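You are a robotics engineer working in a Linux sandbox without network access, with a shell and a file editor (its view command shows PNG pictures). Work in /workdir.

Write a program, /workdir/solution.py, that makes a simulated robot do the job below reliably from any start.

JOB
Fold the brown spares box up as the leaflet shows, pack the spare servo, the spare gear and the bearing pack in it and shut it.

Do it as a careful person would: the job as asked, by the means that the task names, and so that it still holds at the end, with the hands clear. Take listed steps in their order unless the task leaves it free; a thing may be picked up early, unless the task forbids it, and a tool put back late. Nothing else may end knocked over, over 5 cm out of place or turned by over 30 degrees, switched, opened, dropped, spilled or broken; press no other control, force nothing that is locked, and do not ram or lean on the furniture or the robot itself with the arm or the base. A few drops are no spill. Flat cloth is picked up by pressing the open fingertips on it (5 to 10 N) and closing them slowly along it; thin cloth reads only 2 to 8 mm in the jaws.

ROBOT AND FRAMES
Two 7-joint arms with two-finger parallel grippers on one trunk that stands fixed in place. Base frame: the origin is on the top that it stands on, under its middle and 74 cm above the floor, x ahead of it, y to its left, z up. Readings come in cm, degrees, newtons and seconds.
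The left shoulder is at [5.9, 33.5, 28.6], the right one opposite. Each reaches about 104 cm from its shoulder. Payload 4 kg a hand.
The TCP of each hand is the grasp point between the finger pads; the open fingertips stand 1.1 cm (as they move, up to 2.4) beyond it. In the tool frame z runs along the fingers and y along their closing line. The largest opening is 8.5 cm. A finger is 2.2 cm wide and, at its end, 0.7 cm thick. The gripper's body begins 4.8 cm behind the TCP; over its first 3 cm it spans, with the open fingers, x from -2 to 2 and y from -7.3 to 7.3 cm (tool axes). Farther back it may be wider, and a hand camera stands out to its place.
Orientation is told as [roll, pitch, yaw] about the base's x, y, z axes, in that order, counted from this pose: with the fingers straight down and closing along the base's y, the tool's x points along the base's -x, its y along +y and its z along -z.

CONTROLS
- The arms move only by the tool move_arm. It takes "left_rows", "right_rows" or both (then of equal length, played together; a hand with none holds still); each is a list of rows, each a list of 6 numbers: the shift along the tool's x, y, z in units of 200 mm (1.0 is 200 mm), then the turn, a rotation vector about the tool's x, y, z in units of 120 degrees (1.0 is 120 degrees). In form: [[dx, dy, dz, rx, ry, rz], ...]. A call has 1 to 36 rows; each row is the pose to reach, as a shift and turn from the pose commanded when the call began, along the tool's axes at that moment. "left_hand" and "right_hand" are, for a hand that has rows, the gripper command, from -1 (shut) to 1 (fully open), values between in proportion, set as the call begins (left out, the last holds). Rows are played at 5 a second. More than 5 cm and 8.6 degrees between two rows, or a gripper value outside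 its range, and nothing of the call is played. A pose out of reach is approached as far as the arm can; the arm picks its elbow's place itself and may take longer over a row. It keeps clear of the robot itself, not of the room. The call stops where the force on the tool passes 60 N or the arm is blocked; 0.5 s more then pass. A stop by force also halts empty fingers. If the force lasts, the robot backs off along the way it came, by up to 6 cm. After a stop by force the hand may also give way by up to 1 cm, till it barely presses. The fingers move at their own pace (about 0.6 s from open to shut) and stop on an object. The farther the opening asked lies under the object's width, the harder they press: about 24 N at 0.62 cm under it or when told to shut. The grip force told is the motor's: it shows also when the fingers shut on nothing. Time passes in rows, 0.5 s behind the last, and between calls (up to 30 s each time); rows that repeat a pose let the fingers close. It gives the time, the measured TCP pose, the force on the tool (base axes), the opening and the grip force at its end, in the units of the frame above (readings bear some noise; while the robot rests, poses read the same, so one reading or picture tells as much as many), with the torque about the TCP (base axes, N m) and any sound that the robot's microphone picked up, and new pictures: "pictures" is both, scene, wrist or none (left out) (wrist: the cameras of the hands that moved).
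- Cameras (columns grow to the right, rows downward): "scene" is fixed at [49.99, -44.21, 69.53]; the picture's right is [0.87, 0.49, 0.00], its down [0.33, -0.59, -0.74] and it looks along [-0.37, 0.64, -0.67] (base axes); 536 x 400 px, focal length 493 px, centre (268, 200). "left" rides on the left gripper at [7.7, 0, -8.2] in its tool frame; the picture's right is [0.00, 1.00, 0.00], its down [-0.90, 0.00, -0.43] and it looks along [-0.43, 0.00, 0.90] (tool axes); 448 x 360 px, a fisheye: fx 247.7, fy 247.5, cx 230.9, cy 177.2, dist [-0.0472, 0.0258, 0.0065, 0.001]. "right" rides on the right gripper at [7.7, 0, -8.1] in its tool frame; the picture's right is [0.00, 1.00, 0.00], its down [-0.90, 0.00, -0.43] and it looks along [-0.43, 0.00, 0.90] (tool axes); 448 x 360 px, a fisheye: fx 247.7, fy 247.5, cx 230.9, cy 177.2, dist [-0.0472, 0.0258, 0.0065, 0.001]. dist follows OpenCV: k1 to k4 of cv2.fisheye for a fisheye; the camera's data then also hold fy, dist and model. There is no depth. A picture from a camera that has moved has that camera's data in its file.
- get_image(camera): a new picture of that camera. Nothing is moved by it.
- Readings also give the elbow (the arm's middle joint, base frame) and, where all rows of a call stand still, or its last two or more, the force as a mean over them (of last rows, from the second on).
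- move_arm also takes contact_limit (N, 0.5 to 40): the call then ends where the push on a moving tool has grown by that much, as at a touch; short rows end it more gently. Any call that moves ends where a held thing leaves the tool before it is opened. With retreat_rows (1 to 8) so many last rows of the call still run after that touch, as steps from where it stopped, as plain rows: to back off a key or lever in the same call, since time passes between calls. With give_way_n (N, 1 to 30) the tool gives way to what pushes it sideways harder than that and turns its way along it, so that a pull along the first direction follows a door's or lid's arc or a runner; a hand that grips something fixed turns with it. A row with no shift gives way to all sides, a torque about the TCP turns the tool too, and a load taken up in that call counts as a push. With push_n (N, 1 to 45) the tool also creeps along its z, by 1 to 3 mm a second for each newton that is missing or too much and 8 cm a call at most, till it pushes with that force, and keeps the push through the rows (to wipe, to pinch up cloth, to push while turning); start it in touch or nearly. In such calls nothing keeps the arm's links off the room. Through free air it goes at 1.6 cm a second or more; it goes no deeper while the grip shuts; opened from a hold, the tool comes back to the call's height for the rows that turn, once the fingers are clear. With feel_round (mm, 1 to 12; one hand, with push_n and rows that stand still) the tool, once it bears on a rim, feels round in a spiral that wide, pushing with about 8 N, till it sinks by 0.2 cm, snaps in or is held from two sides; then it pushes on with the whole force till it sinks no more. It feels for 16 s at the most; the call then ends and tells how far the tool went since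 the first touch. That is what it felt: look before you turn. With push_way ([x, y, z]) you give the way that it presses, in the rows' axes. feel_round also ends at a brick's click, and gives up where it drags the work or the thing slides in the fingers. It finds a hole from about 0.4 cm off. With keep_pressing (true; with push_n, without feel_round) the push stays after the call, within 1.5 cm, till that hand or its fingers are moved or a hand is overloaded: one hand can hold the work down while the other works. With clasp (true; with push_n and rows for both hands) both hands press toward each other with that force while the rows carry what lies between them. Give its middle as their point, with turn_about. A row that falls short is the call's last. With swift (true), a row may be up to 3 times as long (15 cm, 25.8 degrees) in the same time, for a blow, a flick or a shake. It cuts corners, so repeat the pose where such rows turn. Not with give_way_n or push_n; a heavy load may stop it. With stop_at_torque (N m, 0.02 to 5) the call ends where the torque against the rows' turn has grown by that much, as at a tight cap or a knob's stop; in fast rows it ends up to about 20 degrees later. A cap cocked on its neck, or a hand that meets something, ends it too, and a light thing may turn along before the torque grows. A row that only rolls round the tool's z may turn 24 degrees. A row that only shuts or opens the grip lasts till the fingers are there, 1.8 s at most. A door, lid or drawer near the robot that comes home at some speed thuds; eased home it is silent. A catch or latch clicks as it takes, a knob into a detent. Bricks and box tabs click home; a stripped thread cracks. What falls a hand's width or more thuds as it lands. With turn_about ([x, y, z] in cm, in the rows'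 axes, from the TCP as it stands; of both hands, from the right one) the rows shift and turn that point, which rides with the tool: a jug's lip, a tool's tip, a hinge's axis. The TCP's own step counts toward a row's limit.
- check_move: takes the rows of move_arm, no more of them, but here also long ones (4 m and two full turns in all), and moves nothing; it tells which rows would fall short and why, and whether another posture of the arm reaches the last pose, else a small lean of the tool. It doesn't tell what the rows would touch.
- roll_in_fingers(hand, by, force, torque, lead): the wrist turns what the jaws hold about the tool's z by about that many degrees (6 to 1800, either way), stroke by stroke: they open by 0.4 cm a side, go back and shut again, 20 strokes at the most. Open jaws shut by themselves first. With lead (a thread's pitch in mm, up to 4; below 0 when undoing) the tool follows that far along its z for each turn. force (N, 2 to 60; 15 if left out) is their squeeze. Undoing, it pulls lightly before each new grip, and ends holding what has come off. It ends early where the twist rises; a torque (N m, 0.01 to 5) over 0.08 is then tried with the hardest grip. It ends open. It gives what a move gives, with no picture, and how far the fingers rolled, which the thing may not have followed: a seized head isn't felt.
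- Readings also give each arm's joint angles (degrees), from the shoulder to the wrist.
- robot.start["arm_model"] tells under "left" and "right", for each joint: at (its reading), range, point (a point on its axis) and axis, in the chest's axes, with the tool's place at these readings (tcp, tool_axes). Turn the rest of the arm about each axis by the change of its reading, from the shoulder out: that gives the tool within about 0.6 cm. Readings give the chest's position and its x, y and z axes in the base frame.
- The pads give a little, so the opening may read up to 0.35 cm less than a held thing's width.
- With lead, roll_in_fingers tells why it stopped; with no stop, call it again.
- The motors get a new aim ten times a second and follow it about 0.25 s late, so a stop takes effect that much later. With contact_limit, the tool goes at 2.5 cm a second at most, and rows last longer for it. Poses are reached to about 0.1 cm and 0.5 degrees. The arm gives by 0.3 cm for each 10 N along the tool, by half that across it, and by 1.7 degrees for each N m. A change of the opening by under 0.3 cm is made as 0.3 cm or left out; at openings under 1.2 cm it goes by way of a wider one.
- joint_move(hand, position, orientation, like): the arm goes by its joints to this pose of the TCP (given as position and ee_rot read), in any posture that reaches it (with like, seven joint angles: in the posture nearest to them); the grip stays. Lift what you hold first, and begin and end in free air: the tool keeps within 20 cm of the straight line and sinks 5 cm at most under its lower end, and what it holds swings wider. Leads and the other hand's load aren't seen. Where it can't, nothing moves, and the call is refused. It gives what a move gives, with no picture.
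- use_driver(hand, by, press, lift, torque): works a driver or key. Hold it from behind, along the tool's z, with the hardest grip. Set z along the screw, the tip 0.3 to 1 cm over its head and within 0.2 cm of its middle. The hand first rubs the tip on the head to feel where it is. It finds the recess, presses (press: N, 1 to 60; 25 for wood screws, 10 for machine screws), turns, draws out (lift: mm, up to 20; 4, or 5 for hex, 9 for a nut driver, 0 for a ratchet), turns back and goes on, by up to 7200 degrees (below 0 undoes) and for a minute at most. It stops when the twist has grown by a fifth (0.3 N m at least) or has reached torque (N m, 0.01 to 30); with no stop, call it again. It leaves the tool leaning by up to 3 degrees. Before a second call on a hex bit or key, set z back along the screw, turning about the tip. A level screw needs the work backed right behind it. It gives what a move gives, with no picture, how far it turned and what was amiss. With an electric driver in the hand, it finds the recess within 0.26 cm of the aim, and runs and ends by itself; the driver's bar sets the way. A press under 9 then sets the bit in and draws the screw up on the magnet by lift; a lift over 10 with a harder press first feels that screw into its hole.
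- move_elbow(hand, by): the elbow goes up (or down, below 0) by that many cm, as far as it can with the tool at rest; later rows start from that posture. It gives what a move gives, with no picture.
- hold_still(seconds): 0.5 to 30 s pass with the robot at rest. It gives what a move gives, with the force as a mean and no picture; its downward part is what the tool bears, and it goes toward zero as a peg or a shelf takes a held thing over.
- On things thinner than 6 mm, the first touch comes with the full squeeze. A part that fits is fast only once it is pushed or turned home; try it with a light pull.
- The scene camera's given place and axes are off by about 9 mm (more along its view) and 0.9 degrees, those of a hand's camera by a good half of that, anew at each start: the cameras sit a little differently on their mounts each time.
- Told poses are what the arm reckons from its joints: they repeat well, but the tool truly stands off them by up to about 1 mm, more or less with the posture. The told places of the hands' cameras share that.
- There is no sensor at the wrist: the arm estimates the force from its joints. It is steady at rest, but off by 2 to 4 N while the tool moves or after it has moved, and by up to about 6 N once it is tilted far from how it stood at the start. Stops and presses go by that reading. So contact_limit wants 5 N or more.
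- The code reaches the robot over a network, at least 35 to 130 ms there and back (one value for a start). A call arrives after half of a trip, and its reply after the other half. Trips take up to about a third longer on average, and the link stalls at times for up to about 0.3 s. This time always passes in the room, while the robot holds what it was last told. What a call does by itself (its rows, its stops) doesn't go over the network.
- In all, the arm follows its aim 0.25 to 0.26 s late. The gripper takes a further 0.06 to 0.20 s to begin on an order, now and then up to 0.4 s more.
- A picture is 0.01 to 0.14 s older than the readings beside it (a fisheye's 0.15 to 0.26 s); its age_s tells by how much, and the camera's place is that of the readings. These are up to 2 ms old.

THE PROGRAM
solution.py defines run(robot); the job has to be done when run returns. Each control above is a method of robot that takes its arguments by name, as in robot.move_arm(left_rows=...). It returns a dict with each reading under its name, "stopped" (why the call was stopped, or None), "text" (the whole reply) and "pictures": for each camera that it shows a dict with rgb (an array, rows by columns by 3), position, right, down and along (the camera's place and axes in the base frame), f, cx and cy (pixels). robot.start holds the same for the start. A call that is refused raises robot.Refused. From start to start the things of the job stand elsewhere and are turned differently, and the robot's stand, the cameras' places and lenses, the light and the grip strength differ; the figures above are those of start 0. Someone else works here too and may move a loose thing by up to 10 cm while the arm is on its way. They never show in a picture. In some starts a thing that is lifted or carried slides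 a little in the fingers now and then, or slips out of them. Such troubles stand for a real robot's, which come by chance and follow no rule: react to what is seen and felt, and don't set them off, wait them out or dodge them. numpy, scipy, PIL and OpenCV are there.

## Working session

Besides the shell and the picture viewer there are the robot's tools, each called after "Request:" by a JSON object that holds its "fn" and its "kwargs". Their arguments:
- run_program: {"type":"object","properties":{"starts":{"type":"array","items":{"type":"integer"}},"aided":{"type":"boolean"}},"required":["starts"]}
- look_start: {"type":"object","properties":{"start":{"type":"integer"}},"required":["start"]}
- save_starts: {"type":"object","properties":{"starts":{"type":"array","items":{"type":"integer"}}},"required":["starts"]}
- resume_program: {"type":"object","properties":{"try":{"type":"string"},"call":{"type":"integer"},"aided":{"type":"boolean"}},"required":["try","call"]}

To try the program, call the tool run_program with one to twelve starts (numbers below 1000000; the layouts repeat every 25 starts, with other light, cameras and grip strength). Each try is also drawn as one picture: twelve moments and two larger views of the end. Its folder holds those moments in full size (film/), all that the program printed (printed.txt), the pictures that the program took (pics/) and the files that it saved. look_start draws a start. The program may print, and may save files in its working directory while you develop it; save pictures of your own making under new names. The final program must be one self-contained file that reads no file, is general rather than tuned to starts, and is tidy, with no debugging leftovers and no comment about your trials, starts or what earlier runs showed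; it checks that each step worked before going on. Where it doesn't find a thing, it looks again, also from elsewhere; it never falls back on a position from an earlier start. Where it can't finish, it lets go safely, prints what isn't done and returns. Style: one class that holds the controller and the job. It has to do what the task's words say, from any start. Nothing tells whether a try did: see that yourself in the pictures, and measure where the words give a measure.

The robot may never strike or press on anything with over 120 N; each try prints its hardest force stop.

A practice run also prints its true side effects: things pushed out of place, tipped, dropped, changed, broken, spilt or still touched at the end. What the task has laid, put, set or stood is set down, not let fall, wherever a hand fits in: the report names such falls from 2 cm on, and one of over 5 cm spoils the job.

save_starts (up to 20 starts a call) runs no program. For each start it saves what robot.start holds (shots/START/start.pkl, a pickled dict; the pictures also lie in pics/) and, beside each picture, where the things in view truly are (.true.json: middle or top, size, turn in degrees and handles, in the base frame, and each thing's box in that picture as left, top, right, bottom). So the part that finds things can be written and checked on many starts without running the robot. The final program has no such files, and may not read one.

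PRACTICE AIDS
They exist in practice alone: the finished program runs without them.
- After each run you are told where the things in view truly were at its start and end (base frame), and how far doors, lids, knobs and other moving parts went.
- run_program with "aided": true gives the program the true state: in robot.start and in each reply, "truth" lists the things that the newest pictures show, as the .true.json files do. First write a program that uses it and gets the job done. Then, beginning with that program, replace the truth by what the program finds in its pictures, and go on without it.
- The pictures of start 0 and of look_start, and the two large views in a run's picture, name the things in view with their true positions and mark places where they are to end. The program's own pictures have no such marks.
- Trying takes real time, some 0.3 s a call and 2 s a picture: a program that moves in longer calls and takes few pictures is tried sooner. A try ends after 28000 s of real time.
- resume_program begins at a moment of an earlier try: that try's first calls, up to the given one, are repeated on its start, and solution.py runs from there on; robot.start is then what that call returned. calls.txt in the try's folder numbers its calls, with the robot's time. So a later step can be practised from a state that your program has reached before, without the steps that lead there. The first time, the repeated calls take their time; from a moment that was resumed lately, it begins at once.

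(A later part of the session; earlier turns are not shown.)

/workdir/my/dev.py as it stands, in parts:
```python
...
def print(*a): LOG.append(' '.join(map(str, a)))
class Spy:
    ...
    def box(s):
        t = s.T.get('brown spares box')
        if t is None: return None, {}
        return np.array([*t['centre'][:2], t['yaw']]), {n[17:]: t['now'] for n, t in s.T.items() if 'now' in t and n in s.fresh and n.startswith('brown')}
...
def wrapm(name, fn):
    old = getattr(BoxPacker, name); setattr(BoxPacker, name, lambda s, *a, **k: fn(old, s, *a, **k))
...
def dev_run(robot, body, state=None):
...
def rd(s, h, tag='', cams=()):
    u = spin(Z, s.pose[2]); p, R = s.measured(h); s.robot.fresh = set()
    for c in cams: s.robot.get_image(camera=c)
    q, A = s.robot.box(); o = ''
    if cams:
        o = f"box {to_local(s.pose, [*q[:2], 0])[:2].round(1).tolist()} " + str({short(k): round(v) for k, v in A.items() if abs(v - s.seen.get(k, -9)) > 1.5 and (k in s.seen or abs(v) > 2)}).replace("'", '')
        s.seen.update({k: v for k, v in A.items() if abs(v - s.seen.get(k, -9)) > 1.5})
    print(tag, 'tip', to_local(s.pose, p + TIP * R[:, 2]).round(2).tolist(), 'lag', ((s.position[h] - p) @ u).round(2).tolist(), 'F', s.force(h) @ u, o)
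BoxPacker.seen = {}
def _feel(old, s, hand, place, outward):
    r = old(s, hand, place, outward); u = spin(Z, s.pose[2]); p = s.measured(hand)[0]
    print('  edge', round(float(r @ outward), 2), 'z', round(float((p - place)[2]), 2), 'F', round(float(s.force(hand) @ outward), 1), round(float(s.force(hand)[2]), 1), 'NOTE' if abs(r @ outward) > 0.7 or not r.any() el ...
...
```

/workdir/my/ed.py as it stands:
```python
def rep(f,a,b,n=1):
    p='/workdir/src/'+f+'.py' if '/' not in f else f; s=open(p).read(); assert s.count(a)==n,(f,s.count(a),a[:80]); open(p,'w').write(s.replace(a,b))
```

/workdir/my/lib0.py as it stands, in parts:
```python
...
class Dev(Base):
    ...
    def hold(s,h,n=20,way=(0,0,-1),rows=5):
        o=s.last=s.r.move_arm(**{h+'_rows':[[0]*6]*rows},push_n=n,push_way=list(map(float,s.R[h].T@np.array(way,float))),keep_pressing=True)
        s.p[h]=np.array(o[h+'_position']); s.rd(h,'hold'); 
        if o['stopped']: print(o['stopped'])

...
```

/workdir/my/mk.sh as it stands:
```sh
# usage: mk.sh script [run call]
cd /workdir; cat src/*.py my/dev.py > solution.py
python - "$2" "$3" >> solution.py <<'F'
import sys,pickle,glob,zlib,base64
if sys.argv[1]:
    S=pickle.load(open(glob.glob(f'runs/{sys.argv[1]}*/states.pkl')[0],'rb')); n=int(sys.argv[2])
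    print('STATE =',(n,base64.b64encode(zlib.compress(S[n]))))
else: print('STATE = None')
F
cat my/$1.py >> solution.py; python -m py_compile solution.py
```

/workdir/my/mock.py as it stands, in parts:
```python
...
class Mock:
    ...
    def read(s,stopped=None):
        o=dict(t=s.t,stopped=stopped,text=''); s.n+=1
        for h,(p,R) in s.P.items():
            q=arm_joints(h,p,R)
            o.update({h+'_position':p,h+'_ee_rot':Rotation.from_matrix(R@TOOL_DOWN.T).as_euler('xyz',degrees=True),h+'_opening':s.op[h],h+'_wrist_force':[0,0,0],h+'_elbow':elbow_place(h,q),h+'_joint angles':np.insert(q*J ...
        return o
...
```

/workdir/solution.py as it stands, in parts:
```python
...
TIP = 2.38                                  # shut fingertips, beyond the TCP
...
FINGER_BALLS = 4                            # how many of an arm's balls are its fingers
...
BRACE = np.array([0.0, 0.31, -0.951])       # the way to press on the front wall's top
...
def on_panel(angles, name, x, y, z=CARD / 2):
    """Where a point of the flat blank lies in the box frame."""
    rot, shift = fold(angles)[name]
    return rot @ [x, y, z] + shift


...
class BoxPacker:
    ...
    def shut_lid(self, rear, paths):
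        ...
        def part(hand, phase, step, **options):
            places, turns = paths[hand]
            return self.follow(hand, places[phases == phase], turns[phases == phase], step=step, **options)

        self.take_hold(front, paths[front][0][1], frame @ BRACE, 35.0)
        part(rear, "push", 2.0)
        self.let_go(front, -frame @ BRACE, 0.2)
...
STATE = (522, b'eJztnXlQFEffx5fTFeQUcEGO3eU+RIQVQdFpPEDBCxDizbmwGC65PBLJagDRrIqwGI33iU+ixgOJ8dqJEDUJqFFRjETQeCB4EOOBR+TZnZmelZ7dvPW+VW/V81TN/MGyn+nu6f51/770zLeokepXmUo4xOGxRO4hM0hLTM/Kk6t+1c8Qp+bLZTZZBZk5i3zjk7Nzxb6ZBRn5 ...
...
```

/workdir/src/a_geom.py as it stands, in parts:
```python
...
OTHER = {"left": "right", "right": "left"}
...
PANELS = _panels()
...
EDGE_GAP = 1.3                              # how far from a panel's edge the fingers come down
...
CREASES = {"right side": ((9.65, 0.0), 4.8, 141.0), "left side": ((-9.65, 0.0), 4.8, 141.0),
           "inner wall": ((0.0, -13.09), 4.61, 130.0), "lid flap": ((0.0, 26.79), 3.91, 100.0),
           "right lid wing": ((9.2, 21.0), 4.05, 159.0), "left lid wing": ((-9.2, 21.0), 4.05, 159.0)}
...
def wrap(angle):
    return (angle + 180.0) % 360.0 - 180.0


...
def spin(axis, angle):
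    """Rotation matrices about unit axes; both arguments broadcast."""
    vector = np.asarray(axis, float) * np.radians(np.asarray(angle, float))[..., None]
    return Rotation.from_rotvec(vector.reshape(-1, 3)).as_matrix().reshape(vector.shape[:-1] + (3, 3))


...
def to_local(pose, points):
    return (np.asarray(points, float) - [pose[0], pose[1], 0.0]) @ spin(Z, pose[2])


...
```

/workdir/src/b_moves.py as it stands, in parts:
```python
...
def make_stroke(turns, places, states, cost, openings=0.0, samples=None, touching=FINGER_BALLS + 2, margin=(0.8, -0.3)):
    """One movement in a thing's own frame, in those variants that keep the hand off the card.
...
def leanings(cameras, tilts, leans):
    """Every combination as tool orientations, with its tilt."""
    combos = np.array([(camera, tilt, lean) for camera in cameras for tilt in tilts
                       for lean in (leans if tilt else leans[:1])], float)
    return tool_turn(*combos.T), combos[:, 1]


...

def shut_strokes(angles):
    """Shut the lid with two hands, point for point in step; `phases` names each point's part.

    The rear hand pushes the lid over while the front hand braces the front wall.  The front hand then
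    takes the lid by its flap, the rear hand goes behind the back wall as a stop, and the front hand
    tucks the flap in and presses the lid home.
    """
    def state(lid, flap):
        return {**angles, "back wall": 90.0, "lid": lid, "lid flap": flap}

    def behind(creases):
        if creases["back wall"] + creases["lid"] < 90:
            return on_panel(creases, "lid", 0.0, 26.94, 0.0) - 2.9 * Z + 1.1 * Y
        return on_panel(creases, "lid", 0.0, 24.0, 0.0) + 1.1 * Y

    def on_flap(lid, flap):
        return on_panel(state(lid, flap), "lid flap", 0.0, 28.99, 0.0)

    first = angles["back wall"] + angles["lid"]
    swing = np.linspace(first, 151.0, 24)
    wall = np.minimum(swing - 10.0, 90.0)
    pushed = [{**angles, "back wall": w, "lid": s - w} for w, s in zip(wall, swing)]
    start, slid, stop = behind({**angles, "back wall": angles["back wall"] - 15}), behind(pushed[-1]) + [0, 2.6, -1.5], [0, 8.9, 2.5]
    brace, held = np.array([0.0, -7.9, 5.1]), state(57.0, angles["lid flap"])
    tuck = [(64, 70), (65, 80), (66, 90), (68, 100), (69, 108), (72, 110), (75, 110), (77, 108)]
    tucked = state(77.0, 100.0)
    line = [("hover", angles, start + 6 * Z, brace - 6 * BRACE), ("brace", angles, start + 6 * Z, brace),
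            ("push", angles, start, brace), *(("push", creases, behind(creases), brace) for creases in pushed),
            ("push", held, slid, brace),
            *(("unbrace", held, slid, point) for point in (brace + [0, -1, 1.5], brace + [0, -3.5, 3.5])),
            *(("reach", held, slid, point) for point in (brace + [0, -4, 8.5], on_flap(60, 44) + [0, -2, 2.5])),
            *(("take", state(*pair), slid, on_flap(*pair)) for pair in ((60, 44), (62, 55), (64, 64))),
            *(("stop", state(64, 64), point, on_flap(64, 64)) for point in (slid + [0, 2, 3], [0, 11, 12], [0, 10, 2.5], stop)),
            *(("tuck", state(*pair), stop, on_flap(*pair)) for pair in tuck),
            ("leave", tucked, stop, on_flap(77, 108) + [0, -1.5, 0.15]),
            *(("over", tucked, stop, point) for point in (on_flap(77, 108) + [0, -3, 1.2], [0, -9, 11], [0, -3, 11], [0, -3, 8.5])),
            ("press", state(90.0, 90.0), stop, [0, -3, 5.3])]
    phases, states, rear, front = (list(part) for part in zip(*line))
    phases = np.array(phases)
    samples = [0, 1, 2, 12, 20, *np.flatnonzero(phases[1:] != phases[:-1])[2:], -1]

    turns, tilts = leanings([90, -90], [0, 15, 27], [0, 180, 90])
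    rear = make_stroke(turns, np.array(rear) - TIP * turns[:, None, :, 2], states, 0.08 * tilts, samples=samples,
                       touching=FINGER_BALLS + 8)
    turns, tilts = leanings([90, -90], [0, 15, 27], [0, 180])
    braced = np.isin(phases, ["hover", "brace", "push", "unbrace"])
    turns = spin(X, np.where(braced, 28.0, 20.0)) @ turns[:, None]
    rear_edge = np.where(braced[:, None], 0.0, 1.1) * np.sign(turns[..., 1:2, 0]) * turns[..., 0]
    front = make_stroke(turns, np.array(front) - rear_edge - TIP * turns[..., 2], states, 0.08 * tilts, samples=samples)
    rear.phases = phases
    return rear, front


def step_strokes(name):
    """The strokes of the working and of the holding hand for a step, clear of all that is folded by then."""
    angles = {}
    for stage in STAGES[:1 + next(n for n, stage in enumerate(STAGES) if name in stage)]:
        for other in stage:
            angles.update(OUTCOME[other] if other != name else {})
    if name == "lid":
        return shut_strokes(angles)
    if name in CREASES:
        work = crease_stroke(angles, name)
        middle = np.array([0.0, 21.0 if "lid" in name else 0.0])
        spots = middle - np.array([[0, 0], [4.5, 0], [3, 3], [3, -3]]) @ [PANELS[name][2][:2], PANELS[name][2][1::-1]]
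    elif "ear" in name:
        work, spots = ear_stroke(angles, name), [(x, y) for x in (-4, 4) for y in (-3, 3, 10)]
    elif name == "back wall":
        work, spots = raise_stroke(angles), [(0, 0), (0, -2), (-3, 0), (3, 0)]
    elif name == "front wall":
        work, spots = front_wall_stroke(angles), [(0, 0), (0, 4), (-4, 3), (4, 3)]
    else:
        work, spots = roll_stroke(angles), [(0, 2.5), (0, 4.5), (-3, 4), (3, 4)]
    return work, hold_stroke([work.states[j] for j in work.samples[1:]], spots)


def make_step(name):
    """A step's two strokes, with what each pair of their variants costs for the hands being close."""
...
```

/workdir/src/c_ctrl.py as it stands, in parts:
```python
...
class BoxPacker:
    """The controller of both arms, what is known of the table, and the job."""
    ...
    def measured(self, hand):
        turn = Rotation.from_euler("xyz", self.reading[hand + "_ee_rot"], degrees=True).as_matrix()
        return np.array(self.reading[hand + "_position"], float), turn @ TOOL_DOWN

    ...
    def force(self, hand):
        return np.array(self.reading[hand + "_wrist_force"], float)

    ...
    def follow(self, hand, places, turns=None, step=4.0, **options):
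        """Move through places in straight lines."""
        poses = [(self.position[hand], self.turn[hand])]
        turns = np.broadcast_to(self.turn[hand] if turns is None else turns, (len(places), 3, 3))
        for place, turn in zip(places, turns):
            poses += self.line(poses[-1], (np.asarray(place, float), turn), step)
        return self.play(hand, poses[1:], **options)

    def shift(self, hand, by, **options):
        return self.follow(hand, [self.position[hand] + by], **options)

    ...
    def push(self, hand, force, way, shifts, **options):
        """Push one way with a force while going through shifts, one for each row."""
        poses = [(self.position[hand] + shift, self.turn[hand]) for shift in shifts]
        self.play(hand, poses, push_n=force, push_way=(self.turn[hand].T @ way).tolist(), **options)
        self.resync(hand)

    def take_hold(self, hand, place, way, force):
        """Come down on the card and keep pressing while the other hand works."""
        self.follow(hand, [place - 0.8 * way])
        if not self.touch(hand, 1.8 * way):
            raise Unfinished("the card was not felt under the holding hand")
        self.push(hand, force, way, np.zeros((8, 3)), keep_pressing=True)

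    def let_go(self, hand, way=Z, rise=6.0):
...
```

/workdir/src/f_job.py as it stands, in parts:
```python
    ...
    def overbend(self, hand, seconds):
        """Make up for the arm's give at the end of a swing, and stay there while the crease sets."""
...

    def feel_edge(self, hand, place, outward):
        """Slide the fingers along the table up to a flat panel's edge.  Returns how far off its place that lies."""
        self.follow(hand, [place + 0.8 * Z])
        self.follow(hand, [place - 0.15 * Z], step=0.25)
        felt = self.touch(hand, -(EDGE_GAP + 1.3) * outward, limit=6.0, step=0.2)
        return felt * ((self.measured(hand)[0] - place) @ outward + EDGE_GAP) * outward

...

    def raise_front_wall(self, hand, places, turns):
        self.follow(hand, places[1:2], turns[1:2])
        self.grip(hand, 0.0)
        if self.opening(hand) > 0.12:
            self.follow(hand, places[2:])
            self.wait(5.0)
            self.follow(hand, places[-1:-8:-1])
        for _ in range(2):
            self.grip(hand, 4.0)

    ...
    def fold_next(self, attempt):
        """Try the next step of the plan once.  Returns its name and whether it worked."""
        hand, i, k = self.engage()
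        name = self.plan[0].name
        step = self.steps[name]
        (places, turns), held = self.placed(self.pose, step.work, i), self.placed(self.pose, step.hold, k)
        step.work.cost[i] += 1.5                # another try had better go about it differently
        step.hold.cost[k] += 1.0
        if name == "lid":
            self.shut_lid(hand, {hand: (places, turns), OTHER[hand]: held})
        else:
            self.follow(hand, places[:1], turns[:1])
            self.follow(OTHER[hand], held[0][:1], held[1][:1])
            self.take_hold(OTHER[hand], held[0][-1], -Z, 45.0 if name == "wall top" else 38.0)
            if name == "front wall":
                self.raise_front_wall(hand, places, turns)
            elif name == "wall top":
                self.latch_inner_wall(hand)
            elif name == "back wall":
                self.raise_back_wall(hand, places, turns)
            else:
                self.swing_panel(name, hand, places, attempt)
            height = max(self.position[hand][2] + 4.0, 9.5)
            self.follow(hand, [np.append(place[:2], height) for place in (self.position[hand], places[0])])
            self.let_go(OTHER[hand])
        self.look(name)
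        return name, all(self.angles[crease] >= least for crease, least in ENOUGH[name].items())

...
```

Request:
{"fn": "resume_program", "kwargs": {"try": "076_start14", "call": 522, "aided": true}}

```text
start 14: the program ran to its end; ended at 947 s after 54 calls; force stops 0; side effects: spares box lid is still touched; picture: runs/077_start14/film.png
truly, at the start (base frame, cm): brown spares box middle [26.5, 35.7, 0.2], turned 123.0 degrees; spare servo middle [47.8, 50.7, 1.0], turned 21.0 degrees; brown spares box inside top [26.4, 35.6, 0.3], turned 123.0 degrees; spare gear middle [25.0, 57.5, 1.0], turned -45.0 degrees; bearing pack middle [3.2, -9.8, 1.1], turned 153.0 degrees; box leaflet middle [31.5, 2.3, 13.3], turned -155.0 degrees; brown spares box inner wall middle [39.6, 44.1, 0.2], turned to 0.0 degrees (shut 90.0, open 0.0); brown spares box wall top middle [37.3, 42.6, 0.2], turned to -0.0 degrees (shut 90.0, open 0.0); brown spares box front wall middle [35.0, 41.1, 0.2], turned to -0.0 degrees (shut 90.0, open 0.0); brown spares box right front ear middle [28.7, 51.4, 0.2], turned to -0.0 degrees (shut 90.0, open 0.0); brown spares box left side middle [33.0, 25.6, 0.2], turned to 0.0 degrees (shut 90.0, open 0.0); brown spares box left front ear middle [41.7, 31.1, 0.2], turned to -0.0 degrees (shut 90.0, open 0.0); brown spares box left back ear middle [24.6, 20.2, 0.2], turned to 0.0 degrees (shut 90.0, open 0.0); brown spares box right side middle [20.0, 45.9, 0.2], turned to 0.0 degrees (shut 90.0, open 0.0); brown spares box left lid wing middle [15.7, 15.7, 0.2], turned to 0.0 degrees (shut 90.0, open 0.0); brown spares box back wall middle [18.1, 30.3, 0.2], turned to -0.0 degrees (shut 90.0, open 0.0)
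truly, at the end (base frame, cm): brown spares box middle [29.8, 27.1, 0.2], turned -57.0 degrees; spare servo middle [62.0, 57.9, 1.0], turned -1.0 degrees; brown spares box inside top [30.0, 27.2, 0.3], turned -57.0 degrees; spare gear middle [66.0, 45.9, 1.0], turned -105.0 degrees; brown spares box right lid wing middle [52.6, 28.5, 0.2], turned to 0.1 degrees (shut 90.0, open 0.0); brown spares box lid middle [46.4, 37.7, 0.1], turned to 0.1 degrees (shut 90.0, open 0.0); brown spares box lid flap middle [53.4, 42.2, 1.7], turned to 52.1 degrees (shut 90.0, open 0.0); brown spares box left lid wing middle [40.7, 47.1, 0.2], turned to 0.4 degrees (shut 90.0, open 0.0); brown spares box back wall middle [38.3, 32.5, 0.2], turned to -0.1 degrees (shut 90.0, open 0.0); brown spares box right back ear middle [39.7, 25.1, 2.6], turned to 90.7 degrees (shut 90.0, open 0.0); brown spares box left back ear middle [32.2, 36.9, 2.6], turned to 91.4 degrees (shut 90.0, open 0.0); brown spares box right side middle [35.0, 18.9, 2.6], turned to 89.0 degrees (shut 90.0, open 0.0); brown spares box left side middle [24.6, 35.3, 2.6], turned to 89.0 degrees (shut 90.0, open 0.0); brown spares box inner wall middle [24.0, 23.4, 2.6], turned to 92.6 degrees (shut 90.0, open 0.0); brown spares box left front ear middle [20.0, 28.9, 2.6], turned to 89.6 degrees (shut 90.0, open 0.0); brown spares box wall top middle [23.6, 23.1, 5.0], turned to 86.5 degrees (shut 90.0, open 0.0)
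truly, parts that move: brown spares box inner wall turns from 90 (shut) to 0 (open) degrees: 0 at the start, 0 to 124.7 on the way, 92.6 at the end; brown spares box wall top turns from 90 (shut) to 0 (open) degrees: -0 at the start, -0 to 87.5 on the way, 86.5 at the end; brown spares box front wall turns from 90 (shut) to 0 (open) degrees: -0 at the start, -0.1 to 92.1 on the way, 89.4 at the end; brown spares box right front ear turns from 90 (shut) to 0 (open) degrees: -0 at the start, -0 to 152.9 on the way, 89.6 at the end; brown spares box left side turns from 90 (shut) to 0 (open) degrees: 0 at the start, 0 to 137.8 on the way, 89 at the end; brown spares box left front ear turns from 90 (shut) to 0 (open) degrees: -0 at the start, -6.4 to 158.1 on the way, 89.6 at the end; brown spares box left back ear turns from 90 (shut) to 0 (open) degrees: 0 at the start, -6.4 to 153.6 on the way, 91.4 at the end; brown spares box right side turns from 90 (shut) to 0 (open) degrees: 0 at the start, 0 to 131.5 on the way, 89 at the end
UNFINISHED Unfinished('x') 54 ['fold_next:1836', 'sw:2027']
```

```bash
cd /workdir && cat runs/077*/log.txt | cut -c1-170
```

```text
== 522 right lid wing t=905
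  by right x -1.0 0.0 0.0 z 0.0 0.4 -0.9 hold -4.5 22.4 3.0 z -0.0 -0.6 -0.8
  hold [0.04, -0.0, -0.25] [-0.9 -5.8 37.2] box [0.09, -0.07] 0.7
down tip [15.59, 21.06, 0.05] lag [0.06, -0.06, 0.05] F [-0.6 -0.3  0.1] box [0.1, -0.1] {lf: 52, rbe: 91, lbe: 91, rs: 89, ls: 89, iw: 92, wt: 87, lfe: 90}
down tip [15.58, 21.1, 0.04] lag [0.08, -0.09, -0.14] F [-0.9 -0.9  2.9] 
in tip [14.69, 21.02, 0.07] lag [0.06, -0.01, 0.03] F [ 0.2 -1.  -0.5] 
in tip [14.49, 21.05, 0.1] lag [0.06, -0.04, -0.0] F [-0.2 -1.6 -0.6] box [0.1, -0.1] {}
in tip [14.27, 21.01, 0.13] lag [0.08, -0.01, -0.03] F [-0.5 -1.6 -0.8] box [0.1, -0.1] {}
in tip [14.25, 21.05, 0.13] lag [-0.09, -0.04, -0.03] F [ 2.3 -2.   0.2] box [0.1, -0.1] {}
in tip [14.25, 21.05, 0.14] lag [-0.28, -0.05, -0.04] F [ 3.8 -1.8 -0.1] box [0.1, -0.1] {}
in tip [14.25, 21.07, 0.12] lag [-0.47, -0.07, -0.02] F [ 5.6 -2.4  0.2] box [0.1, -0.1] {}
up tip [14.26, 21.08, 0.12] lag [-0.48, -0.08, -0.02] F [ 5.4 -2.   0.1] box [0.1, -0.1] {}
up tip [14.26, 21.08, 0.14] lag [-0.49, -0.08, 0.11] F [ 5.3 -1.6 -0.7] box [0.1, -0.1] {}
up tip [14.26, 21.07, 0.23] lag [-0.53, -0.07, 0.17] F [ 5.2 -1.1 -0.4] box [0.1, -0.1] {rlw: 2}
up tip [14.25, 21.11, 0.3] lag [-0.54, -0.11, 0.24] F [ 4.9 -0.8 -0.9] box [0.1, -0.1] {}
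up tip [14.23, 21.08, 0.43] lag [-0.56, -0.08, 0.26] F [ 4.6  0.8 -2.1] box [0.1, -0.1] {rlw: 5}
up tip [14.22, 21.1, 0.55] lag [-0.58, -0.1, 0.27] F [ 4.9  0.1 -1.5] box [0.1, -0.1] {}
up tip [14.21, 21.1, 0.67] lag [-0.62, -0.11, 0.29] F [ 5.3 -0.  -2.1] box [0.1, -0.1] {rlw: 8}
up tip [14.15, 21.07, 0.91] lag [-0.67, -0.07, 0.32] F [ 4.9 -0.7 -3.4] box [0.1, -0.1] {rlw: 11}
up tip [13.29, 21.09, 1.53] lag [0.04, -0.09, -0.03] F [-1.  -1.5 -0.8] box [0.1, -0.1] {rlw: 0}
up tip [13.06, 21.05, 1.76] lag [0.1, -0.05, -0.01] F [-0.5 -1.  -0.8] box [0.1, -0.1] {}
up tip [12.85, 20.99, 2.0] lag [0.13, 0.01, -0.02] F [-0.5 -1.5 -0.8] box [0.1, -0.1] {}
up tip [12.71, 21.03, 2.13] lag [0.08, -0.03, 0.05] F [-0.1 -1.  -0.1] box [0.1, -0.1] {}
UNFINISHED Unfinished('x') 54 ['fold_next:1836', 'sw:2027']
t=947 calls=54 real=27
```

```bash
cd /workdir && cat > my/p1.py <<'E'
exec(open('/workdir/my/ed.py').read())
s=open('src/f_job.py').read()
a=s.index('    def feel_edge('); b=s.index('    def raise_front_wall(')
s=s[:a]+'''    def feel_edge(self, hand, place, outward, force):
        """Slide the fingers along the table until they bear on a flat panel's edge.  Returns whether they do."""
        self.follow(hand, [place + 0.8 * Z])
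        self.follow(hand, [place - 0.15 * Z], step=0.25)
        rest, way = self.force(hand) @ outward, EDGE_GAP - 0.3
        while (place - self.measured(hand)[0]) @ outward < EDGE_GAP + 1.5:
            if self.shift(hand, -way * outward, step=0.2):
                break
            missing = force - (self.force(hand) @ outward - rest)
            if missing < 1.0:
                return True
            way = np.clip(0.035 * missing, 0.12, 0.4)
        return False

    def swing_panel(self, name, hand, places, attempt):
        """Crease a panel or an ear, then let it spring back under the fingers."""
        swing = np.array([state[name] for state in self.steps[name].work.states])
        outward = spin(Z, self.pose[2]) @ PANELS[name][2]
        if name in CREASES:
            if not self.feel_edge(hand, places[1], outward, 14.0 + 2.0 * attempt):
                self.shift(hand, 2.0 * outward + 0.5 * Z)
                return
            places = places + ((self.measured(hand)[0] - places[1]) @ outward + EDGE_GAP) * outward
            places += np.outer(np.interp(swing, [20, 70], [1.0, 0.0]), self.position[hand] - places[2])
            self.follow(hand, places[3:12], step=0.2)
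            self.follow(hand, places[12:])
        else:
            self.follow(hand, places[1:])
        self.overbend(hand, {"inner wall": 3.0, "lid flap": 0.5}.get(name, 15.0))
        self.follow(hand, places[swing > 0.4 * swing[-1]][::-2])
        self.shift(hand, (1.5 * outward if name in CREASES else 0.0) + 0.5 * Z)

'''+s[b:]
open('src/f_job.py','w').write(s)
rep('c_ctrl','''        """Come down on the card and keep pressing while the other hand works."""''','''        """Come down on the card and keep pressing while the other hand works; the box follows the arm's give."""''')
rep('c_ctrl','''        self.push(hand, force, way, np.zeros((8, 3)), keep_pressing=True)
''','''        touched = self.position[hand]
        self.push(hand, force, way, np.zeros((8, 3)), keep_pressing=True)
        return (self.position[hand] - touched) * [1, 1, 0]
''')
rep('f_job','''            self.take_hold(OTHER[hand], held[0][-1], -Z, 45.0 if name == "wall top" else 38.0)
''','''            drift = self.take_hold(OTHER[hand], held[0][-1], -Z, 45.0 if name == "wall top" else 38.0)
            self.pose, places = self.pose + drift, places + drift
''')
s=open('my/dev.py').read()
a=s.index('def _feel(')
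s=s[:a]+'''def _feel(old, s, hand, place, outward, force):
    r = old(s, hand, place, outward, force); p = s.measured(hand)[0]
    e = float((p - place) @ outward + EDGE_GAP)
    print('  edge', r, round(e, 2), 'lag', round(float((p - s.position[hand]) @ outward), 2), 'z', round(float((p - place)[2]), 2), 'F', round(float(s.force(hand) @ outward), 1), round(float(s.force(hand)[2]), 1), 'NOTE' if abs(e) > 0.7 or not r else ''); return r
wrapm('feel_edge', _feel)
def _hold(old, s, hand, place, way, force):
    r = old(s, hand, place, way, force); u = spin(Z, s.pose[2]); o = ''
    if HOLDLOG:
        s.robot.get_image(camera='scene'); q, _ = s.robot.box()
        if q is not None: o = f'box {to_local(s.pose, [*q[:2], 0])[:2].round(2).tolist()} {wrap(q[2] - s.pose[2]):.1f}'
    print('  hold', (r @ u)[:2].round(2).tolist(), s.force(hand) @ u, o); return r
wrapm('take_hold', _hold)
HOLDLOG = True
'''
open('my/dev.py','w').write(s)
E
python my/p1.py; sh my/mk.sh x5 076_start14 522; grep -A4 -E "== (808|856) " runs/076_start14/log.txt | grep hold
```

```text
  by left x 0.0 0.9 -0.5 z -0.0 -0.5 -0.9 hold -0.0 -4.8 7.2 z 0.0 0.5 -0.9
  hold [-0.31, 0.88, -0.2] [  4.5 -12.3  32.8] box [-0.35, 0.67] -1.1
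  by left x 0.0 1.0 -0.3 z -0.0 -0.3 -1.0 hold -0.0 -4.8 7.2 z 0.0 0.5 -0.9
  hold [-0.26, 0.51, -0.25] [  6.6 -11.7  32.8] box [-0.13, 0.36] -0.2
```

Request:
{"fn": "resume_program", "kwargs": {"try": "076_start14", "call": 522, "aided": true}}

```text
start 14: the program ran to its end; ended at 969 s after 38 calls; force stops 0; side effects: none; picture: runs/078_start14/film.png
truly, at the start (base frame, cm): brown spares box middle [26.5, 35.7, 0.2], turned 123.0 degrees; spare servo middle [47.8, 50.7, 1.0], turned 21.0 degrees; brown spares box inside top [26.4, 35.6, 0.3], turned 123.0 degrees; spare gear middle [25.0, 57.5, 1.0], turned -45.0 degrees; bearing pack middle [3.2, -9.8, 1.1], turned 153.0 degrees; box leaflet middle [31.5, 2.3, 13.3], turned -155.0 degrees; brown spares box inner wall middle [39.6, 44.1, 0.2], turned to 0.0 degrees (shut 90.0, open 0.0); brown spares box wall top middle [37.3, 42.6, 0.2], turned to -0.0 degrees (shut 90.0, open 0.0); brown spares box front wall middle [35.0, 41.1, 0.2], turned to -0.0 degrees (shut 90.0, open 0.0); brown spares box right front ear middle [28.7, 51.4, 0.2], turned to -0.0 degrees (shut 90.0, open 0.0); brown spares box left side middle [33.0, 25.6, 0.2], turned to 0.0 degrees (shut 90.0, open 0.0); brown spares box left front ear middle [41.7, 31.1, 0.2], turned to -0.0 degrees (shut 90.0, open 0.0); brown spares box left back ear middle [24.6, 20.2, 0.2], turned to 0.0 degrees (shut 90.0, open 0.0); brown spares box right side middle [20.0, 45.9, 0.2], turned to 0.0 degrees (shut 90.0, open 0.0); brown spares box left lid wing middle [15.7, 15.7, 0.2], turned to 0.0 degrees (shut 90.0, open 0.0); brown spares box back wall middle [18.1, 30.3, 0.2], turned to -0.0 degrees (shut 90.0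, open 0.0)
truly, at the end (base frame, cm): brown spares box middle [29.9, 27.1, 0.2], turned -57.0 degrees; spare servo middle [62.0, 57.9, 1.0], turned -1.0 degrees; brown spares box inside top [30.0, 27.2, 0.3], turned -57.0 degrees; spare gear middle [66.0, 45.9, 1.0], turned -105.0 degrees; brown spares box lid flap middle [53.4, 42.3, 1.7], turned to 52.1 degrees (shut 90.0, open 0.0); brown spares box lid middle [46.4, 37.8, 0.2], turned to 0.0 degrees (shut 90.0, open 0.0); brown spares box right lid wing middle [51.6, 30.3, 2.0], turned to 93.1 degrees (shut 90.0, open 0.0); brown spares box left lid wing middle [40.6, 47.2, 0.2], turned to 0.4 degrees (shut 90.0, open 0.0); brown spares box back wall middle [38.3, 32.6, 0.2], turned to -0.0 degrees (shut 90.0, open 0.0); brown spares box left back ear middle [32.2, 36.9, 2.6], turned to 91.4 degrees (shut 90.0, open 0.0); brown spares box right back ear middle [39.8, 25.2, 2.6], turned to 90.7 degrees (shut 90.0, open 0.0); brown spares box right side middle [35.2, 19.0, 2.6], turned to 89.0 degrees (shut 90.0, open 0.0); brown spares box left side middle [24.6, 35.2, 2.6], turned to 89.0 degrees (shut 90.0, open 0.0); brown spares box wall top middle [23.7, 23.1, 5.0], turned to 86.5 degrees (shut 90.0, open 0.0); brown spares box inner wall middle [24.0, 23.3, 2.6], turned to 92.6 degrees (shut 90.0, open 0.0); brown spares box left front ear middle [20.0, 28.8, 2.6], turned to 89.6 degrees (shut 90.0, open 0.0)
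truly, parts that move: brown spares box inner wall turns from 90 (shut) to 0 (open) degrees: 0 at the start, 0 to 92.6 on the way, 92.6 at the end; brown spares box wall top turns from 90 (shut) to 0 (open) degrees: -0 at the start, -0 to 86.6 on the way, 86.5 at the end; brown spares box front wall turns from 90 (shut) to 0 (open) degrees: -0 at the start, -0 to -0 on the way, -0 at the end; brown spares box right front ear turns from 90 (shut) to 0 (open) degrees: -0 at the start, -0 to -0 on the way, -0 at the end; brown spares box left side turns from 90 (shut) to 0 (open) degrees: 0 at the start, 0 to 89.1 on the way, 89 at the end; brown spares box left front ear turns from 90 (shut) to 0 (open) degrees: -0 at the start, -0 to 89.6 on the way, 89.6 at the end; brown spares box left back ear turns from 90 (shut) to 0 (open) degrees: 0 at the start, 0 to 91.4 on the way, 91.4 at the end; brown spares box right side turns from 90 (shut) to 0 (open) degrees: 0 at the start, 0 to 89 on the way, 89 at the end
FINISHED
```

```bash
cd /workdir && cat runs/078*/log.txt | cut -c1-170; sed -n '808,842p' runs/076_start14/calls.txt | cut -c1-220
```

```text
== 522 right lid wing t=905
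  by right x -1.0 0.0 0.0 z 0.0 0.4 -0.9 hold -4.5 22.4 3.0 z -0.0 -0.6 -0.8
  hold [0.01, 0.03] [ 0.7 -4.  37.8] box [0.09, -0.07] 0.7
  edge True -0.18 lag 1.42 z -0.15 F 13.4 4.2 
  look 38 [ 29.9  27.1 -57. ] err [-0.02, 0.12, -0.53]  {'rlw': (96, 93)}
('right lid wing', True)
FINISHED
t=968 calls=38 real=36
808 1430.2 s get_image
809 1435.4 s move_arm
810 1436.2 s move_arm
811 1442.8 s move_arm
812 1443.6 s move_arm
813 1444.6 s hold_still
814 1444.7 s get_image
815 1444.8 s get_image
816 1444.9 s get_image
817 1446.2 s move_arm
818 1449.1 s move_arm
819 1451.3 s move_arm
820 1451.4 s get_image
821 1458.4 s move_arm
822 1460.0 s move_arm
823 1460.7 s move_arm
824 1462.1 s move_arm
825 1463.3 s move_arm
826 1466.1 s move_arm
827 1468.7 s move_arm
828 1472.8 s move_arm
829 1475.6 s move_arm
830 1478.0 s move_arm
831 1482.0 s move_arm
832 1497.5 s hold_still
833 1500.1 s move_arm
834 1502.1 s move_arm
835 1503.1 s move_arm
836 1504.4 s move_arm
837 1505.5 s hold_still
838 1505.5 s get_image
839 1505.6 s get_image
840 1505.7 s get_image
841 1517.0 s move_arm
842 1518.0 s move_arm
```

```bash
cd /workdir && cat > my/x6.py <<'E'
_follow = BoxPacker.follow
def shut(old, s, rear, paths):
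    front = OTHER[rear]
    def fol(self, hand, places, *a, **k):
        if len(places) > 4 and k.get('contact_limit'):
            for j in range(len(places)):
                r = _follow(self, hand, places[j:j+1], a[0][j:j+1], **k); rd(self, hand, f'  {hand[0]} tuck', ('scene', front))
                if r: break
            return r
        r = _follow(self, hand, places, *a, **k); rd(self, hand, f'{s.robot.n} {hand[0]} {len(places)} {bool(r)}', ('scene', front)); return r
    BoxPacker.follow = fol
    old(s, rear, paths); BoxPacker.follow = _follow
wrapm('shut_lid', shut)
def body(b): print(b.fold_next(0))
def run(robot): dev_run(robot, body, STATE)
E
sh my/mk.sh x6 076_start14 808
```

```text
(no output)
```

Request:
{"fn": "resume_program", "kwargs": {"try": "076_start14", "call": 808, "aided": true}}

```text
start 14: the program ran to its end; ended at 1519 s after 87 calls; force stops 0; side effects: none; picture: runs/079_start14/film.png
truly, at the start (base frame, cm): brown spares box middle [26.5, 35.7, 0.2], turned 123.0 degrees; spare servo middle [47.8, 50.7, 1.0], turned 21.0 degrees; brown spares box inside top [26.4, 35.6, 0.3], turned 123.0 degrees; spare gear middle [25.0, 57.5, 1.0], turned -45.0 degrees; bearing pack middle [3.2, -9.8, 1.1], turned 153.0 degrees; box leaflet middle [31.5, 2.3, 13.3], turned -155.0 degrees; brown spares box inner wall middle [39.6, 44.1, 0.2], turned to 0.0 degrees (shut 90.0, open 0.0); brown spares box wall top middle [37.3, 42.6, 0.2], turned to -0.0 degrees (shut 90.0, open 0.0); brown spares box front wall middle [35.0, 41.1, 0.2], turned to -0.0 degrees (shut 90.0, open 0.0); brown spares box right front ear middle [28.7, 51.4, 0.2], turned to -0.0 degrees (shut 90.0, open 0.0); brown spares box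 left side middle [33.0, 25.6, 0.2], turned to 0.0 degrees (shut 90.0, open 0.0); brown spares box left front ear middle [41.7, 31.1, 0.2], turned to -0.0 degrees (shut 90.0, open 0.0); brown spares box left back ear middle [24.6, 20.2, 0.2], turned to 0.0 degrees (shut 90.0, open 0.0); brown spares box right side middle [20.0, 45.9, 0.2], turned to 0.0 degrees (shut 90.0, open 0.0); brown spares box left lid wing middle [15.7, 15.7, 0.2], turned to 0.0 degrees (shut 90.0, open 0.0); brown spares box back wall middle [18.1, 30.3, 0.2], turned to -0.0 degrees (shut 90.0, open 0.0)
truly, at the end (base frame, cm): brown spares box middle [26.0, 27.8, 0.2], turned -58.0 degrees; spare servo middle [22.0, 31.0, 1.3], turned -2.0 degrees; brown spares box inside top [26.2, 27.9, 0.3], turned -58.0 degrees; spare gear middle [28.6, 29.5, 1.3], turned -136.0 degrees; bearing pack middle [27.2, 22.7, 1.4], turned 180.0 degrees; brown spares box lid middle [34.7, 33.2, 11.0], turned to 43.3 degrees (shut 90.0, open 0.0); brown spares box lid flap middle [32.8, 32.0, 19.1], turned to 57.5 degrees (shut 90.0, open 0.0); brown spares box right lid wing middle [37.9, 24.5, 11.2], turned to 92.9 degrees (shut 90.0, open 0.0); brown spares box left lid wing middle [28.3, 39.9, 11.2], turned to 94.6 degrees (shut 90.0, open 0.0); brown spares box wall top middle [19.8, 23.9, 5.0], turned to 85.3 degrees (shut 90.0, open 0.0); brown spares box back wall middle [33.8, 32.7, 2.0], turned to 50.8 degrees (shut 90.0, open 0.0); brown spares box inner wall middle [20.1, 24.1, 2.7], turned to 93.8 degrees (shut 90.0, open 0.0); brown spares box right back ear middle [36.0, 25.8, 2.6], turned to 89.3 degrees (shut 90.0, open 0.0); brown spares box front wall middle [19.5, 23.7, 2.6], turned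 to 89.4 degrees (shut 90.0, open 0.0); brown spares box left back ear middle [28.6, 37.6, 2.6], turned to 89.2 degrees (shut 90.0, open 0.0); brown spares box right side middle [31.2, 19.6, 2.6], turned to 89.0 degrees (shut 90.0, open 0.0)
truly, parts that move: brown spares box inner wall turns from 90 (shut) to 0 (open) degrees: 0 at the start, 0 to 93.8 on the way, 93.8 at the end; brown spares box wall top turns from 90 (shut) to 0 (open) degrees: -0 at the start, -0 to 86.6 on the way, 85.3 at the end; brown spares box front wall turns from 90 (shut) to 0 (open) degrees: -0 at the start, -0 to 90.6 on the way, 89.4 at the end; brown spares box right front ear turns from 90 (shut) to 0 (open) degrees: -0 at the start, -0 to -0 on the way, -0 at the end; brown spares box left side turns from 90 (shut) to 0 (open) degrees: 0 at the start, 0 to 89.1 on the way, 89 at the end; brown spares box left front ear turns from 90 (shut) to 0 (open) degrees: -0 at the start, -0 to -0 on the way, -0 at the end; brown spares box left back ear turns from 90 (shut) to 0 (open) degrees: 0 at the start, 0 to 91.4 on the way, 89.2 at the end; brown spares box right side turns from 90 (shut) to 0 (open) degrees: 0 at the start, 0 to 89.5 on the way, 89 at the end
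FINISHED
```

```bash
cd /workdir && cat runs/079*/log.txt | cut -c1-190
```

```text
== 808 lid t=1431
  by left x 0.0 0.9 -0.5 z -0.0 -0.5 -0.9 hold -0.0 -4.8 7.2 z 0.0 0.5 -0.9
9 r 1 False tip [0.04, -8.13, 5.88] lag [-0.05, -0.02, -0.03] F [-0.5 -1.4  0. ] box [-0.0, 0.0] {rs: 89, wt: 86, iw: 93, rbe: 90, ls: 89, lbe: 91, rlw: 93, llw: 95, lf: 52, fw: 89}
12 r 1 True tip [0.09, -7.79, 4.89] lag [0.0, 0.0, 0.0] F [-2.1 -1.1  0.8] box [0.0, 0.1] {}
  hold [-0.23, 0.5] [  4.9 -12.4  32.8] box [-0.21, 0.48] -0.1
17 l 26 False tip [-0.05, 1.33, 9.33] lag [0.06, -0.01, -0.13] F [0.3 2.9 2.6] box [-0.2, 0.5] {bw: 90, lid: 58}
20 r 1 False tip [0.06, -7.77, 4.71] lag [-0.2, -0.14, 2.05] F [-1.3 -1.3  0.4] box [-0.2, 0.5] {}
23 r 1 False tip [0.09, -7.75, 4.88] lag [-0.02, -0.08, 0.01] F [-0.9 -1.2 -1.8] box [-0.2, 0.5] {}
26 r 2 False tip [0.03, -11.47, 8.6] lag [-0.04, 0.07, -0.01] F [-2.   0.6 -0.6] box [-0.2, 0.5] {}
29 r 2 False tip [0.0, -9.94, 13.91] lag [0.0, -0.02, -0.05] F [-1.1 -1.8 -0.6] box [-0.2, 0.5] {}
32 r 3 False tip [0.01, -8.02, 9.63] lag [0.0, -0.06, 0.0] F [-1.4 -0.7 -0.2] box [-0.2, 0.5] {lid: 62, lf: 63}
35 l 4 False tip [0.02, 8.95, 2.54] lag [-0.02, -0.05, -0.04] F [0.7 3.5 0.2] box [-0.2, 0.1] {lf: 70}
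  r tuck tip [-0.0, -7.97, 9.48] lag [0.01, 0.03, -0.03] F [-2.1 -3.   1.2] box [-0.2, 0.1] {lf: 74}
  r tuck tip [0.02, -7.77, 8.97] lag [-0.01, 0.02, -0.04] F [-3.6 -2.9  0.7] box [-0.2, 0.1] {lf: 82}
  r tuck tip [0.02, -7.49, 8.5] lag [-0.01, -0.01, -0.03] F [-1.8 -4.4  0.7] box [-0.2, 0.1] {lid: 64, lf: 89}
  r tuck tip [0.02, -7.32, 7.87] lag [-0.01, 0.06, -0.04] F [-1.3 -4.6  1.3] box [-0.2, 0.1] {bw: 89, lid: 66, lf: 94}
  r tuck tip [0.01, -7.07, 7.49] lag [-0.0, 0.05, 0.04] F [-1.8 -5.3  2.2] box [-0.2, 0.1] {lid: 69, lf: 99}
  r tuck tip [0.0, -7.1, 6.84] lag [0.01, 0.02, -0.03] F [-0.2 -4.3  1.4] box [-0.3, 0.0] {bw: 87, lid: 72, lf: 101}
  r tuck tip [0.03, -7.17, 6.04] lag [-0.02, -0.01, 0.05] F [-0.8 -4.1 -0.5] box [-0.3, 0.0] {lid: 76}
  r tuck tip [-0.01, -7.31, 5.55] lag [0.02, 0.02, 0.06] F [-0.6 -3.8  1.3] box [-0.3, 0.0] {lid: 78}
62 r 1 False tip [0.02, -8.75, 5.76] lag [-0.01, -0.04, -0.0] F [-1.7 -2.3  0.9] box [-0.2, -0.1] {lf: 74}
65 r 4 False tip [0.01, -4.05, 8.09] lag [0.0, 0.01, 0.03] F [-0.1 -0.8 -0.9] box [-0.2, -1.5] {bw: 62, lbe: 89, lid: 44, lf: 58}
68 r 1 False tip [-0.03, -4.01, 4.9] lag [0.04, -0.02, 0.02] F [-1.2 -1.9  0.6] box [-0.2, -1.5] {}
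72 r 1 False tip [-0.0, -3.98, 7.88] lag [0.01, -0.05, 0.04] F [ 1.  -0.9 -2. ] box [-0.2, -1.5] {}
75 l 1 False tip [0.03, 10.85, 2.55] lag [-0.03, 0.05, -0.05] F [1.5 0.9 1. ] box [-0.2, -1.5] {bw: 51}
78 r 1 False tip [0.05, -4.03, 14.95] lag [-0.05, -0.01, -0.03] F [ 0.3 -1.6 -1.7] box [-0.2, -1.5] {}
81 l 1 False tip [0.0, 10.96, 12.64] lag [0.0, -0.05, -0.14] F [ 2.1  1.1 -0.2] box [-0.2, -1.5] {}
  look 87 [ 26.   27.8 -58. ] err [0.11, 0.05, -0.29]  {'bw': (51, 51), 'lid': (44, 43)}
  FAILED lid
('lid', False)
FINISHED
t=1519 calls=87 real=96
```

```bash
cd /workdir && cat > my/p1.py <<'E'
exec(open('/workdir/my/ed.py').read())
s=open('src/b_moves.py').read()
a=s.index('def shut_strokes('); b=s.index('def step_strokes(')
s=s[:a]+'''def shut_strokes(angles):
    """Shut the lid with two hands, point for point in step; `phases` names each point's part.

    The rear hand pushes the lid over while the front hand braces the front wall.  The front hand then
    takes the lid by its flap, the rear hand goes behind the back wall as a stop, and the front hand
    tucks the flap in and presses the lid home.
    """
    def state(lid, flap):
        return {**angles, "back wall": 90.0, "lid": lid, "lid flap": flap}

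    def behind(creases):
        if creases["back wall"] + creases["lid"] < 90:
            return on_panel(creases, "lid", 0.0, 26.94, 0.0) - 2.9 * Z
        return on_panel(creases, "lid", 0.0, 24.0, 0.0)

    def on_flap(lid, flap):
        return on_panel(state(lid, flap), "lid flap", 0.0, 28.9, 0.0)

    def add(phase, creases, rear=None, front=None, tilt=None):
        """Add a point, at which all that is left out stays as it was."""
        point = [phase, creases, rear, front, tilt]
        line.append([line[-1][n] if part is None else part for n, part in enumerate(point)])

    line, brace = [], np.array([0.0, -7.9, 5.1])
    start = behind({**angles, "back wall": angles["back wall"] - 15})
    add("hover", angles, start + 6 * Z, brace - 6 * BRACE, 28.0)
    add("brace", angles, front=brace)
    add("push", angles, rear=start)
    for swing in np.linspace(angles["back wall"] + angles["lid"], 151.0, 24):
        pushed = {**angles, "back wall": min(swing - 10.0, 90.0), "lid": max(swing - 90.0, 10.0)}
        add("push", pushed, rear=behind(pushed))
    held, slid = state(57.0, angles["lid flap"]), behind(pushed) + [0, 2.6, -1.5]
    add("push", held, rear=slid)
    for point in (brace + [0, -1, 1.5], brace + [0, -3.5, 3.5]):
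        add("unbrace", held, front=point)
    for point in (brace + [0, -4, 8.5], on_flap(60, 44) + [0, -2, 2.5]):
        add("reach", held, front=point, tilt=20.0)
    for lid, flap in ((60, 44), (62, 55), (64, 64)):
        add("take", state(lid, flap), front=on_flap(lid, flap))
    for point in (slid + [0, 2, 3], [0, 10, 12], [0, 9, 3.8], [0, 7.75, 3.8]):
        add("stop", state(64, 64), rear=point)
    for lid, flap, tilt in ((64, 70, 20), (65, 80, 20), (66, 90, 20), (68, 100, 20), (69, 108, 20), (72, 110, 20),
                            (75, 110, 18), (77, 106, 13), (78.5, 103, 8), (79.7, 100, 6)):
        add("tuck", state(lid, flap), front=on_flap(lid, flap), tilt=tilt)
    tucked, last = state(79.0, 95.0), line[-1][3]
    add("leave", tucked, front=last + [0, -1.2, 0.1])
    for point in (last + [0, -3, 1.2], [0, -9, 11], [0, -3, 11], [0, -3, 8.5]):
        add("over", tucked, front=point, tilt=20.0)
    add("press", state(90.0, 90.0), front=[0, -3, 5.3])
    phases, states, rear, front, front_tilts = zip(*line)
    phases = np.array(phases)
    samples = [0, 1, 2, 12, 20, *np.flatnonzero(phases[1:] != phases[:-1])[2:], -1]

    turns, tilts = leanings([90, -90], [0, 15, 27], [0, 180, 90])
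    edge = 1.1 * np.sign(turns[..., 1:2, 0]) * turns[..., 0]
    rear = make_stroke(turns, np.array(rear) + (edge - TIP * turns[..., 2])[:, None], states, 0.08 * tilts,
                       samples=samples, touching=FINGER_BALLS + 8)
    turns, tilts = leanings([90, -90], [0, 15, 27], [0, 180])
    turns = spin(X, front_tilts) @ turns[:, None]
    braced = np.isin(phases, ["hover", "brace", "push", "unbrace"])
    edge = np.where(braced[:, None], 0.0, 1.1) * np.sign(turns[..., 1:2, 0]) * turns[..., 0]
    front = make_stroke(turns, np.array(front) - edge - TIP * turns[..., 2], states, 0.08 * tilts, samples=samples)
    rear.phases = phases
    return rear, front


'''+s[b:]
open('src/b_moves.py','w').write(s)
rep('f_job','''            return self.follow(hand, places[phases == phase], turns[phases == phase], step=step, **options)

        self.take_hold(front, paths[front][0][1], frame @ BRACE, 35.0)
''','''            return self.follow(hand, places[phases == phase] + drift, turns[phases == phase], step=step, **options)

        drift = self.take_hold(front, paths[front][0][1], frame @ BRACE, 35.0)
        self.pose = self.pose + drift
''')
E
python my/p1.py; sh my/mk.sh x6 076_start14 808; python -c "
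import solution as S
s=S.make_step('lid'); print(len(s.work.cost), s.work.cost, s.hold.cost, s.least)"
```

```text
7 [1.2 2.2 0.  3.8 3.8 1.2 2.2] [0.  2.2 2.2 0.  1.6 1.6 3.3 3.3] 2.1750774327885245
```

Request:
{"fn": "resume_program", "kwargs": {"try": "076_start14", "call": 808, "aided": true}}

```text
start 14: the program ran to its end; ended at 1550 s after 125 calls; force stops 0; side effects: none; picture: runs/080_start14/film.png
truly, at the start (base frame, cm): brown spares box middle [26.5, 35.7, 0.2], turned 123.0 degrees; spare servo middle [47.8, 50.7, 1.0], turned 21.0 degrees; brown spares box inside top [26.4, 35.6, 0.3], turned 123.0 degrees; spare gear middle [25.0, 57.5, 1.0], turned -45.0 degrees; bearing pack middle [3.2, -9.8, 1.1], turned 153.0 degrees; box leaflet middle [31.5, 2.3, 13.3], turned -155.0 degrees; brown spares box inner wall middle [39.6, 44.1, 0.2], turned to 0.0 degrees (shut 90.0, open 0.0); brown spares box wall top middle [37.3, 42.6, 0.2], turned to -0.0 degrees (shut 90.0, open 0.0); brown spares box front wall middle [35.0, 41.1, 0.2], turned to -0.0 degrees (shut 90.0, open 0.0); brown spares box right front ear middle [28.7, 51.4, 0.2], turned to -0.0 degrees (shut 90.0, open 0.0); brown spares box left side middle [33.0, 25.6, 0.2], turned to 0.0 degrees (shut 90.0, open 0.0); brown spares box left front ear middle [41.7, 31.1, 0.2], turned to -0.0 degrees (shut 90.0, open 0.0); brown spares box left back ear middle [24.6, 20.2, 0.2], turned to 0.0 degrees (shut 90.0, open 0.0); brown spares box right side middle [20.0, 45.9, 0.2], turned to 0.0 degrees (shut 90.0, open 0.0); brown spares box left lid wing middle [15.7, 15.7, 0.2], turned to 0.0 degrees (shut 90.0, open 0.0); brown spares box back wall middle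 [18.1, 30.3, 0.2], turned to -0.0 degrees (shut 90.0, open 0.0)
truly, at the end (base frame, cm): brown spares box wall top middle [19.5, 20.9, 5.0], turned to 83.8 degrees (shut 90.0, open 0.0); brown spares box lid middle [26.4, 25.0, 4.7], turned to 94.4 degrees (shut 90.0, open 0.0); brown spares box back wall middle [32.5, 28.6, 2.6], turned to 87.5 degrees (shut 90.0, open 0.0); brown spares box inner wall middle [19.8, 21.1, 2.7], turned to 95.3 degrees (shut 90.0, open 0.0); brown spares box lid flap middle [20.2, 21.3, 2.5], turned to 85.3 degrees (shut 90.0, open 0.0); brown spares box front wall middle [19.2, 20.7, 2.6], turned to 89.4 degrees (shut 90.0, open 0.0); brown spares box left lid wing middle [21.6, 32.7, 2.9], turned to 93.8 degrees (shut 90.0, open 0.0); brown spares box left side middle [20.9, 32.9, 2.6], turned to 89.6 degrees (shut 90.0, open 0.0); brown spares box right side middle [30.7, 16.3, 2.6], turned to 89.6 degrees (shut 90.0, open 0.0); box leaflet middle [31.5, 2.3, 13.3], turned -155.0 degrees
truly, parts that move: brown spares box inner wall turns from 90 (shut) to 0 (open) degrees: 0 at the start, 0 to 95.3 on the way, 95.3 at the end; brown spares box wall top turns from 90 (shut) to 0 (open) degrees: -0 at the start, -0 to 85.9 on the way, 83.8 at the end; brown spares box front wall turns from 90 (shut) to 0 (open) degrees: -0 at the start, -0 to 90.6 on the way, 89.4 at the end; brown spares box right front ear turns from 90 (shut) to 0 (open) degrees: -0 at the start, -0 to 89.6 on the way, 89.6 at the end; brown spares box left side turns from 90 (shut) to 0 (open) degrees: 0 at the start, 0 to 89.6 on the way, 89.6 at the end; brown spares box left front ear turns from 90 (shut) to 0 (open) degrees: -0 at the start, -0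 to -0 on the way, -0 at the end; brown spares box left back ear turns from 90 (shut) to 0 (open) degrees: 0 at the start, 0 to 91.2 on the way, 91.1 at the end; brown spares box right side turns from 90 (shut) to 0 (open) degrees: 0 at the start, 0 to 89.6 on the way, 89.6 at the end
FINISHED
```

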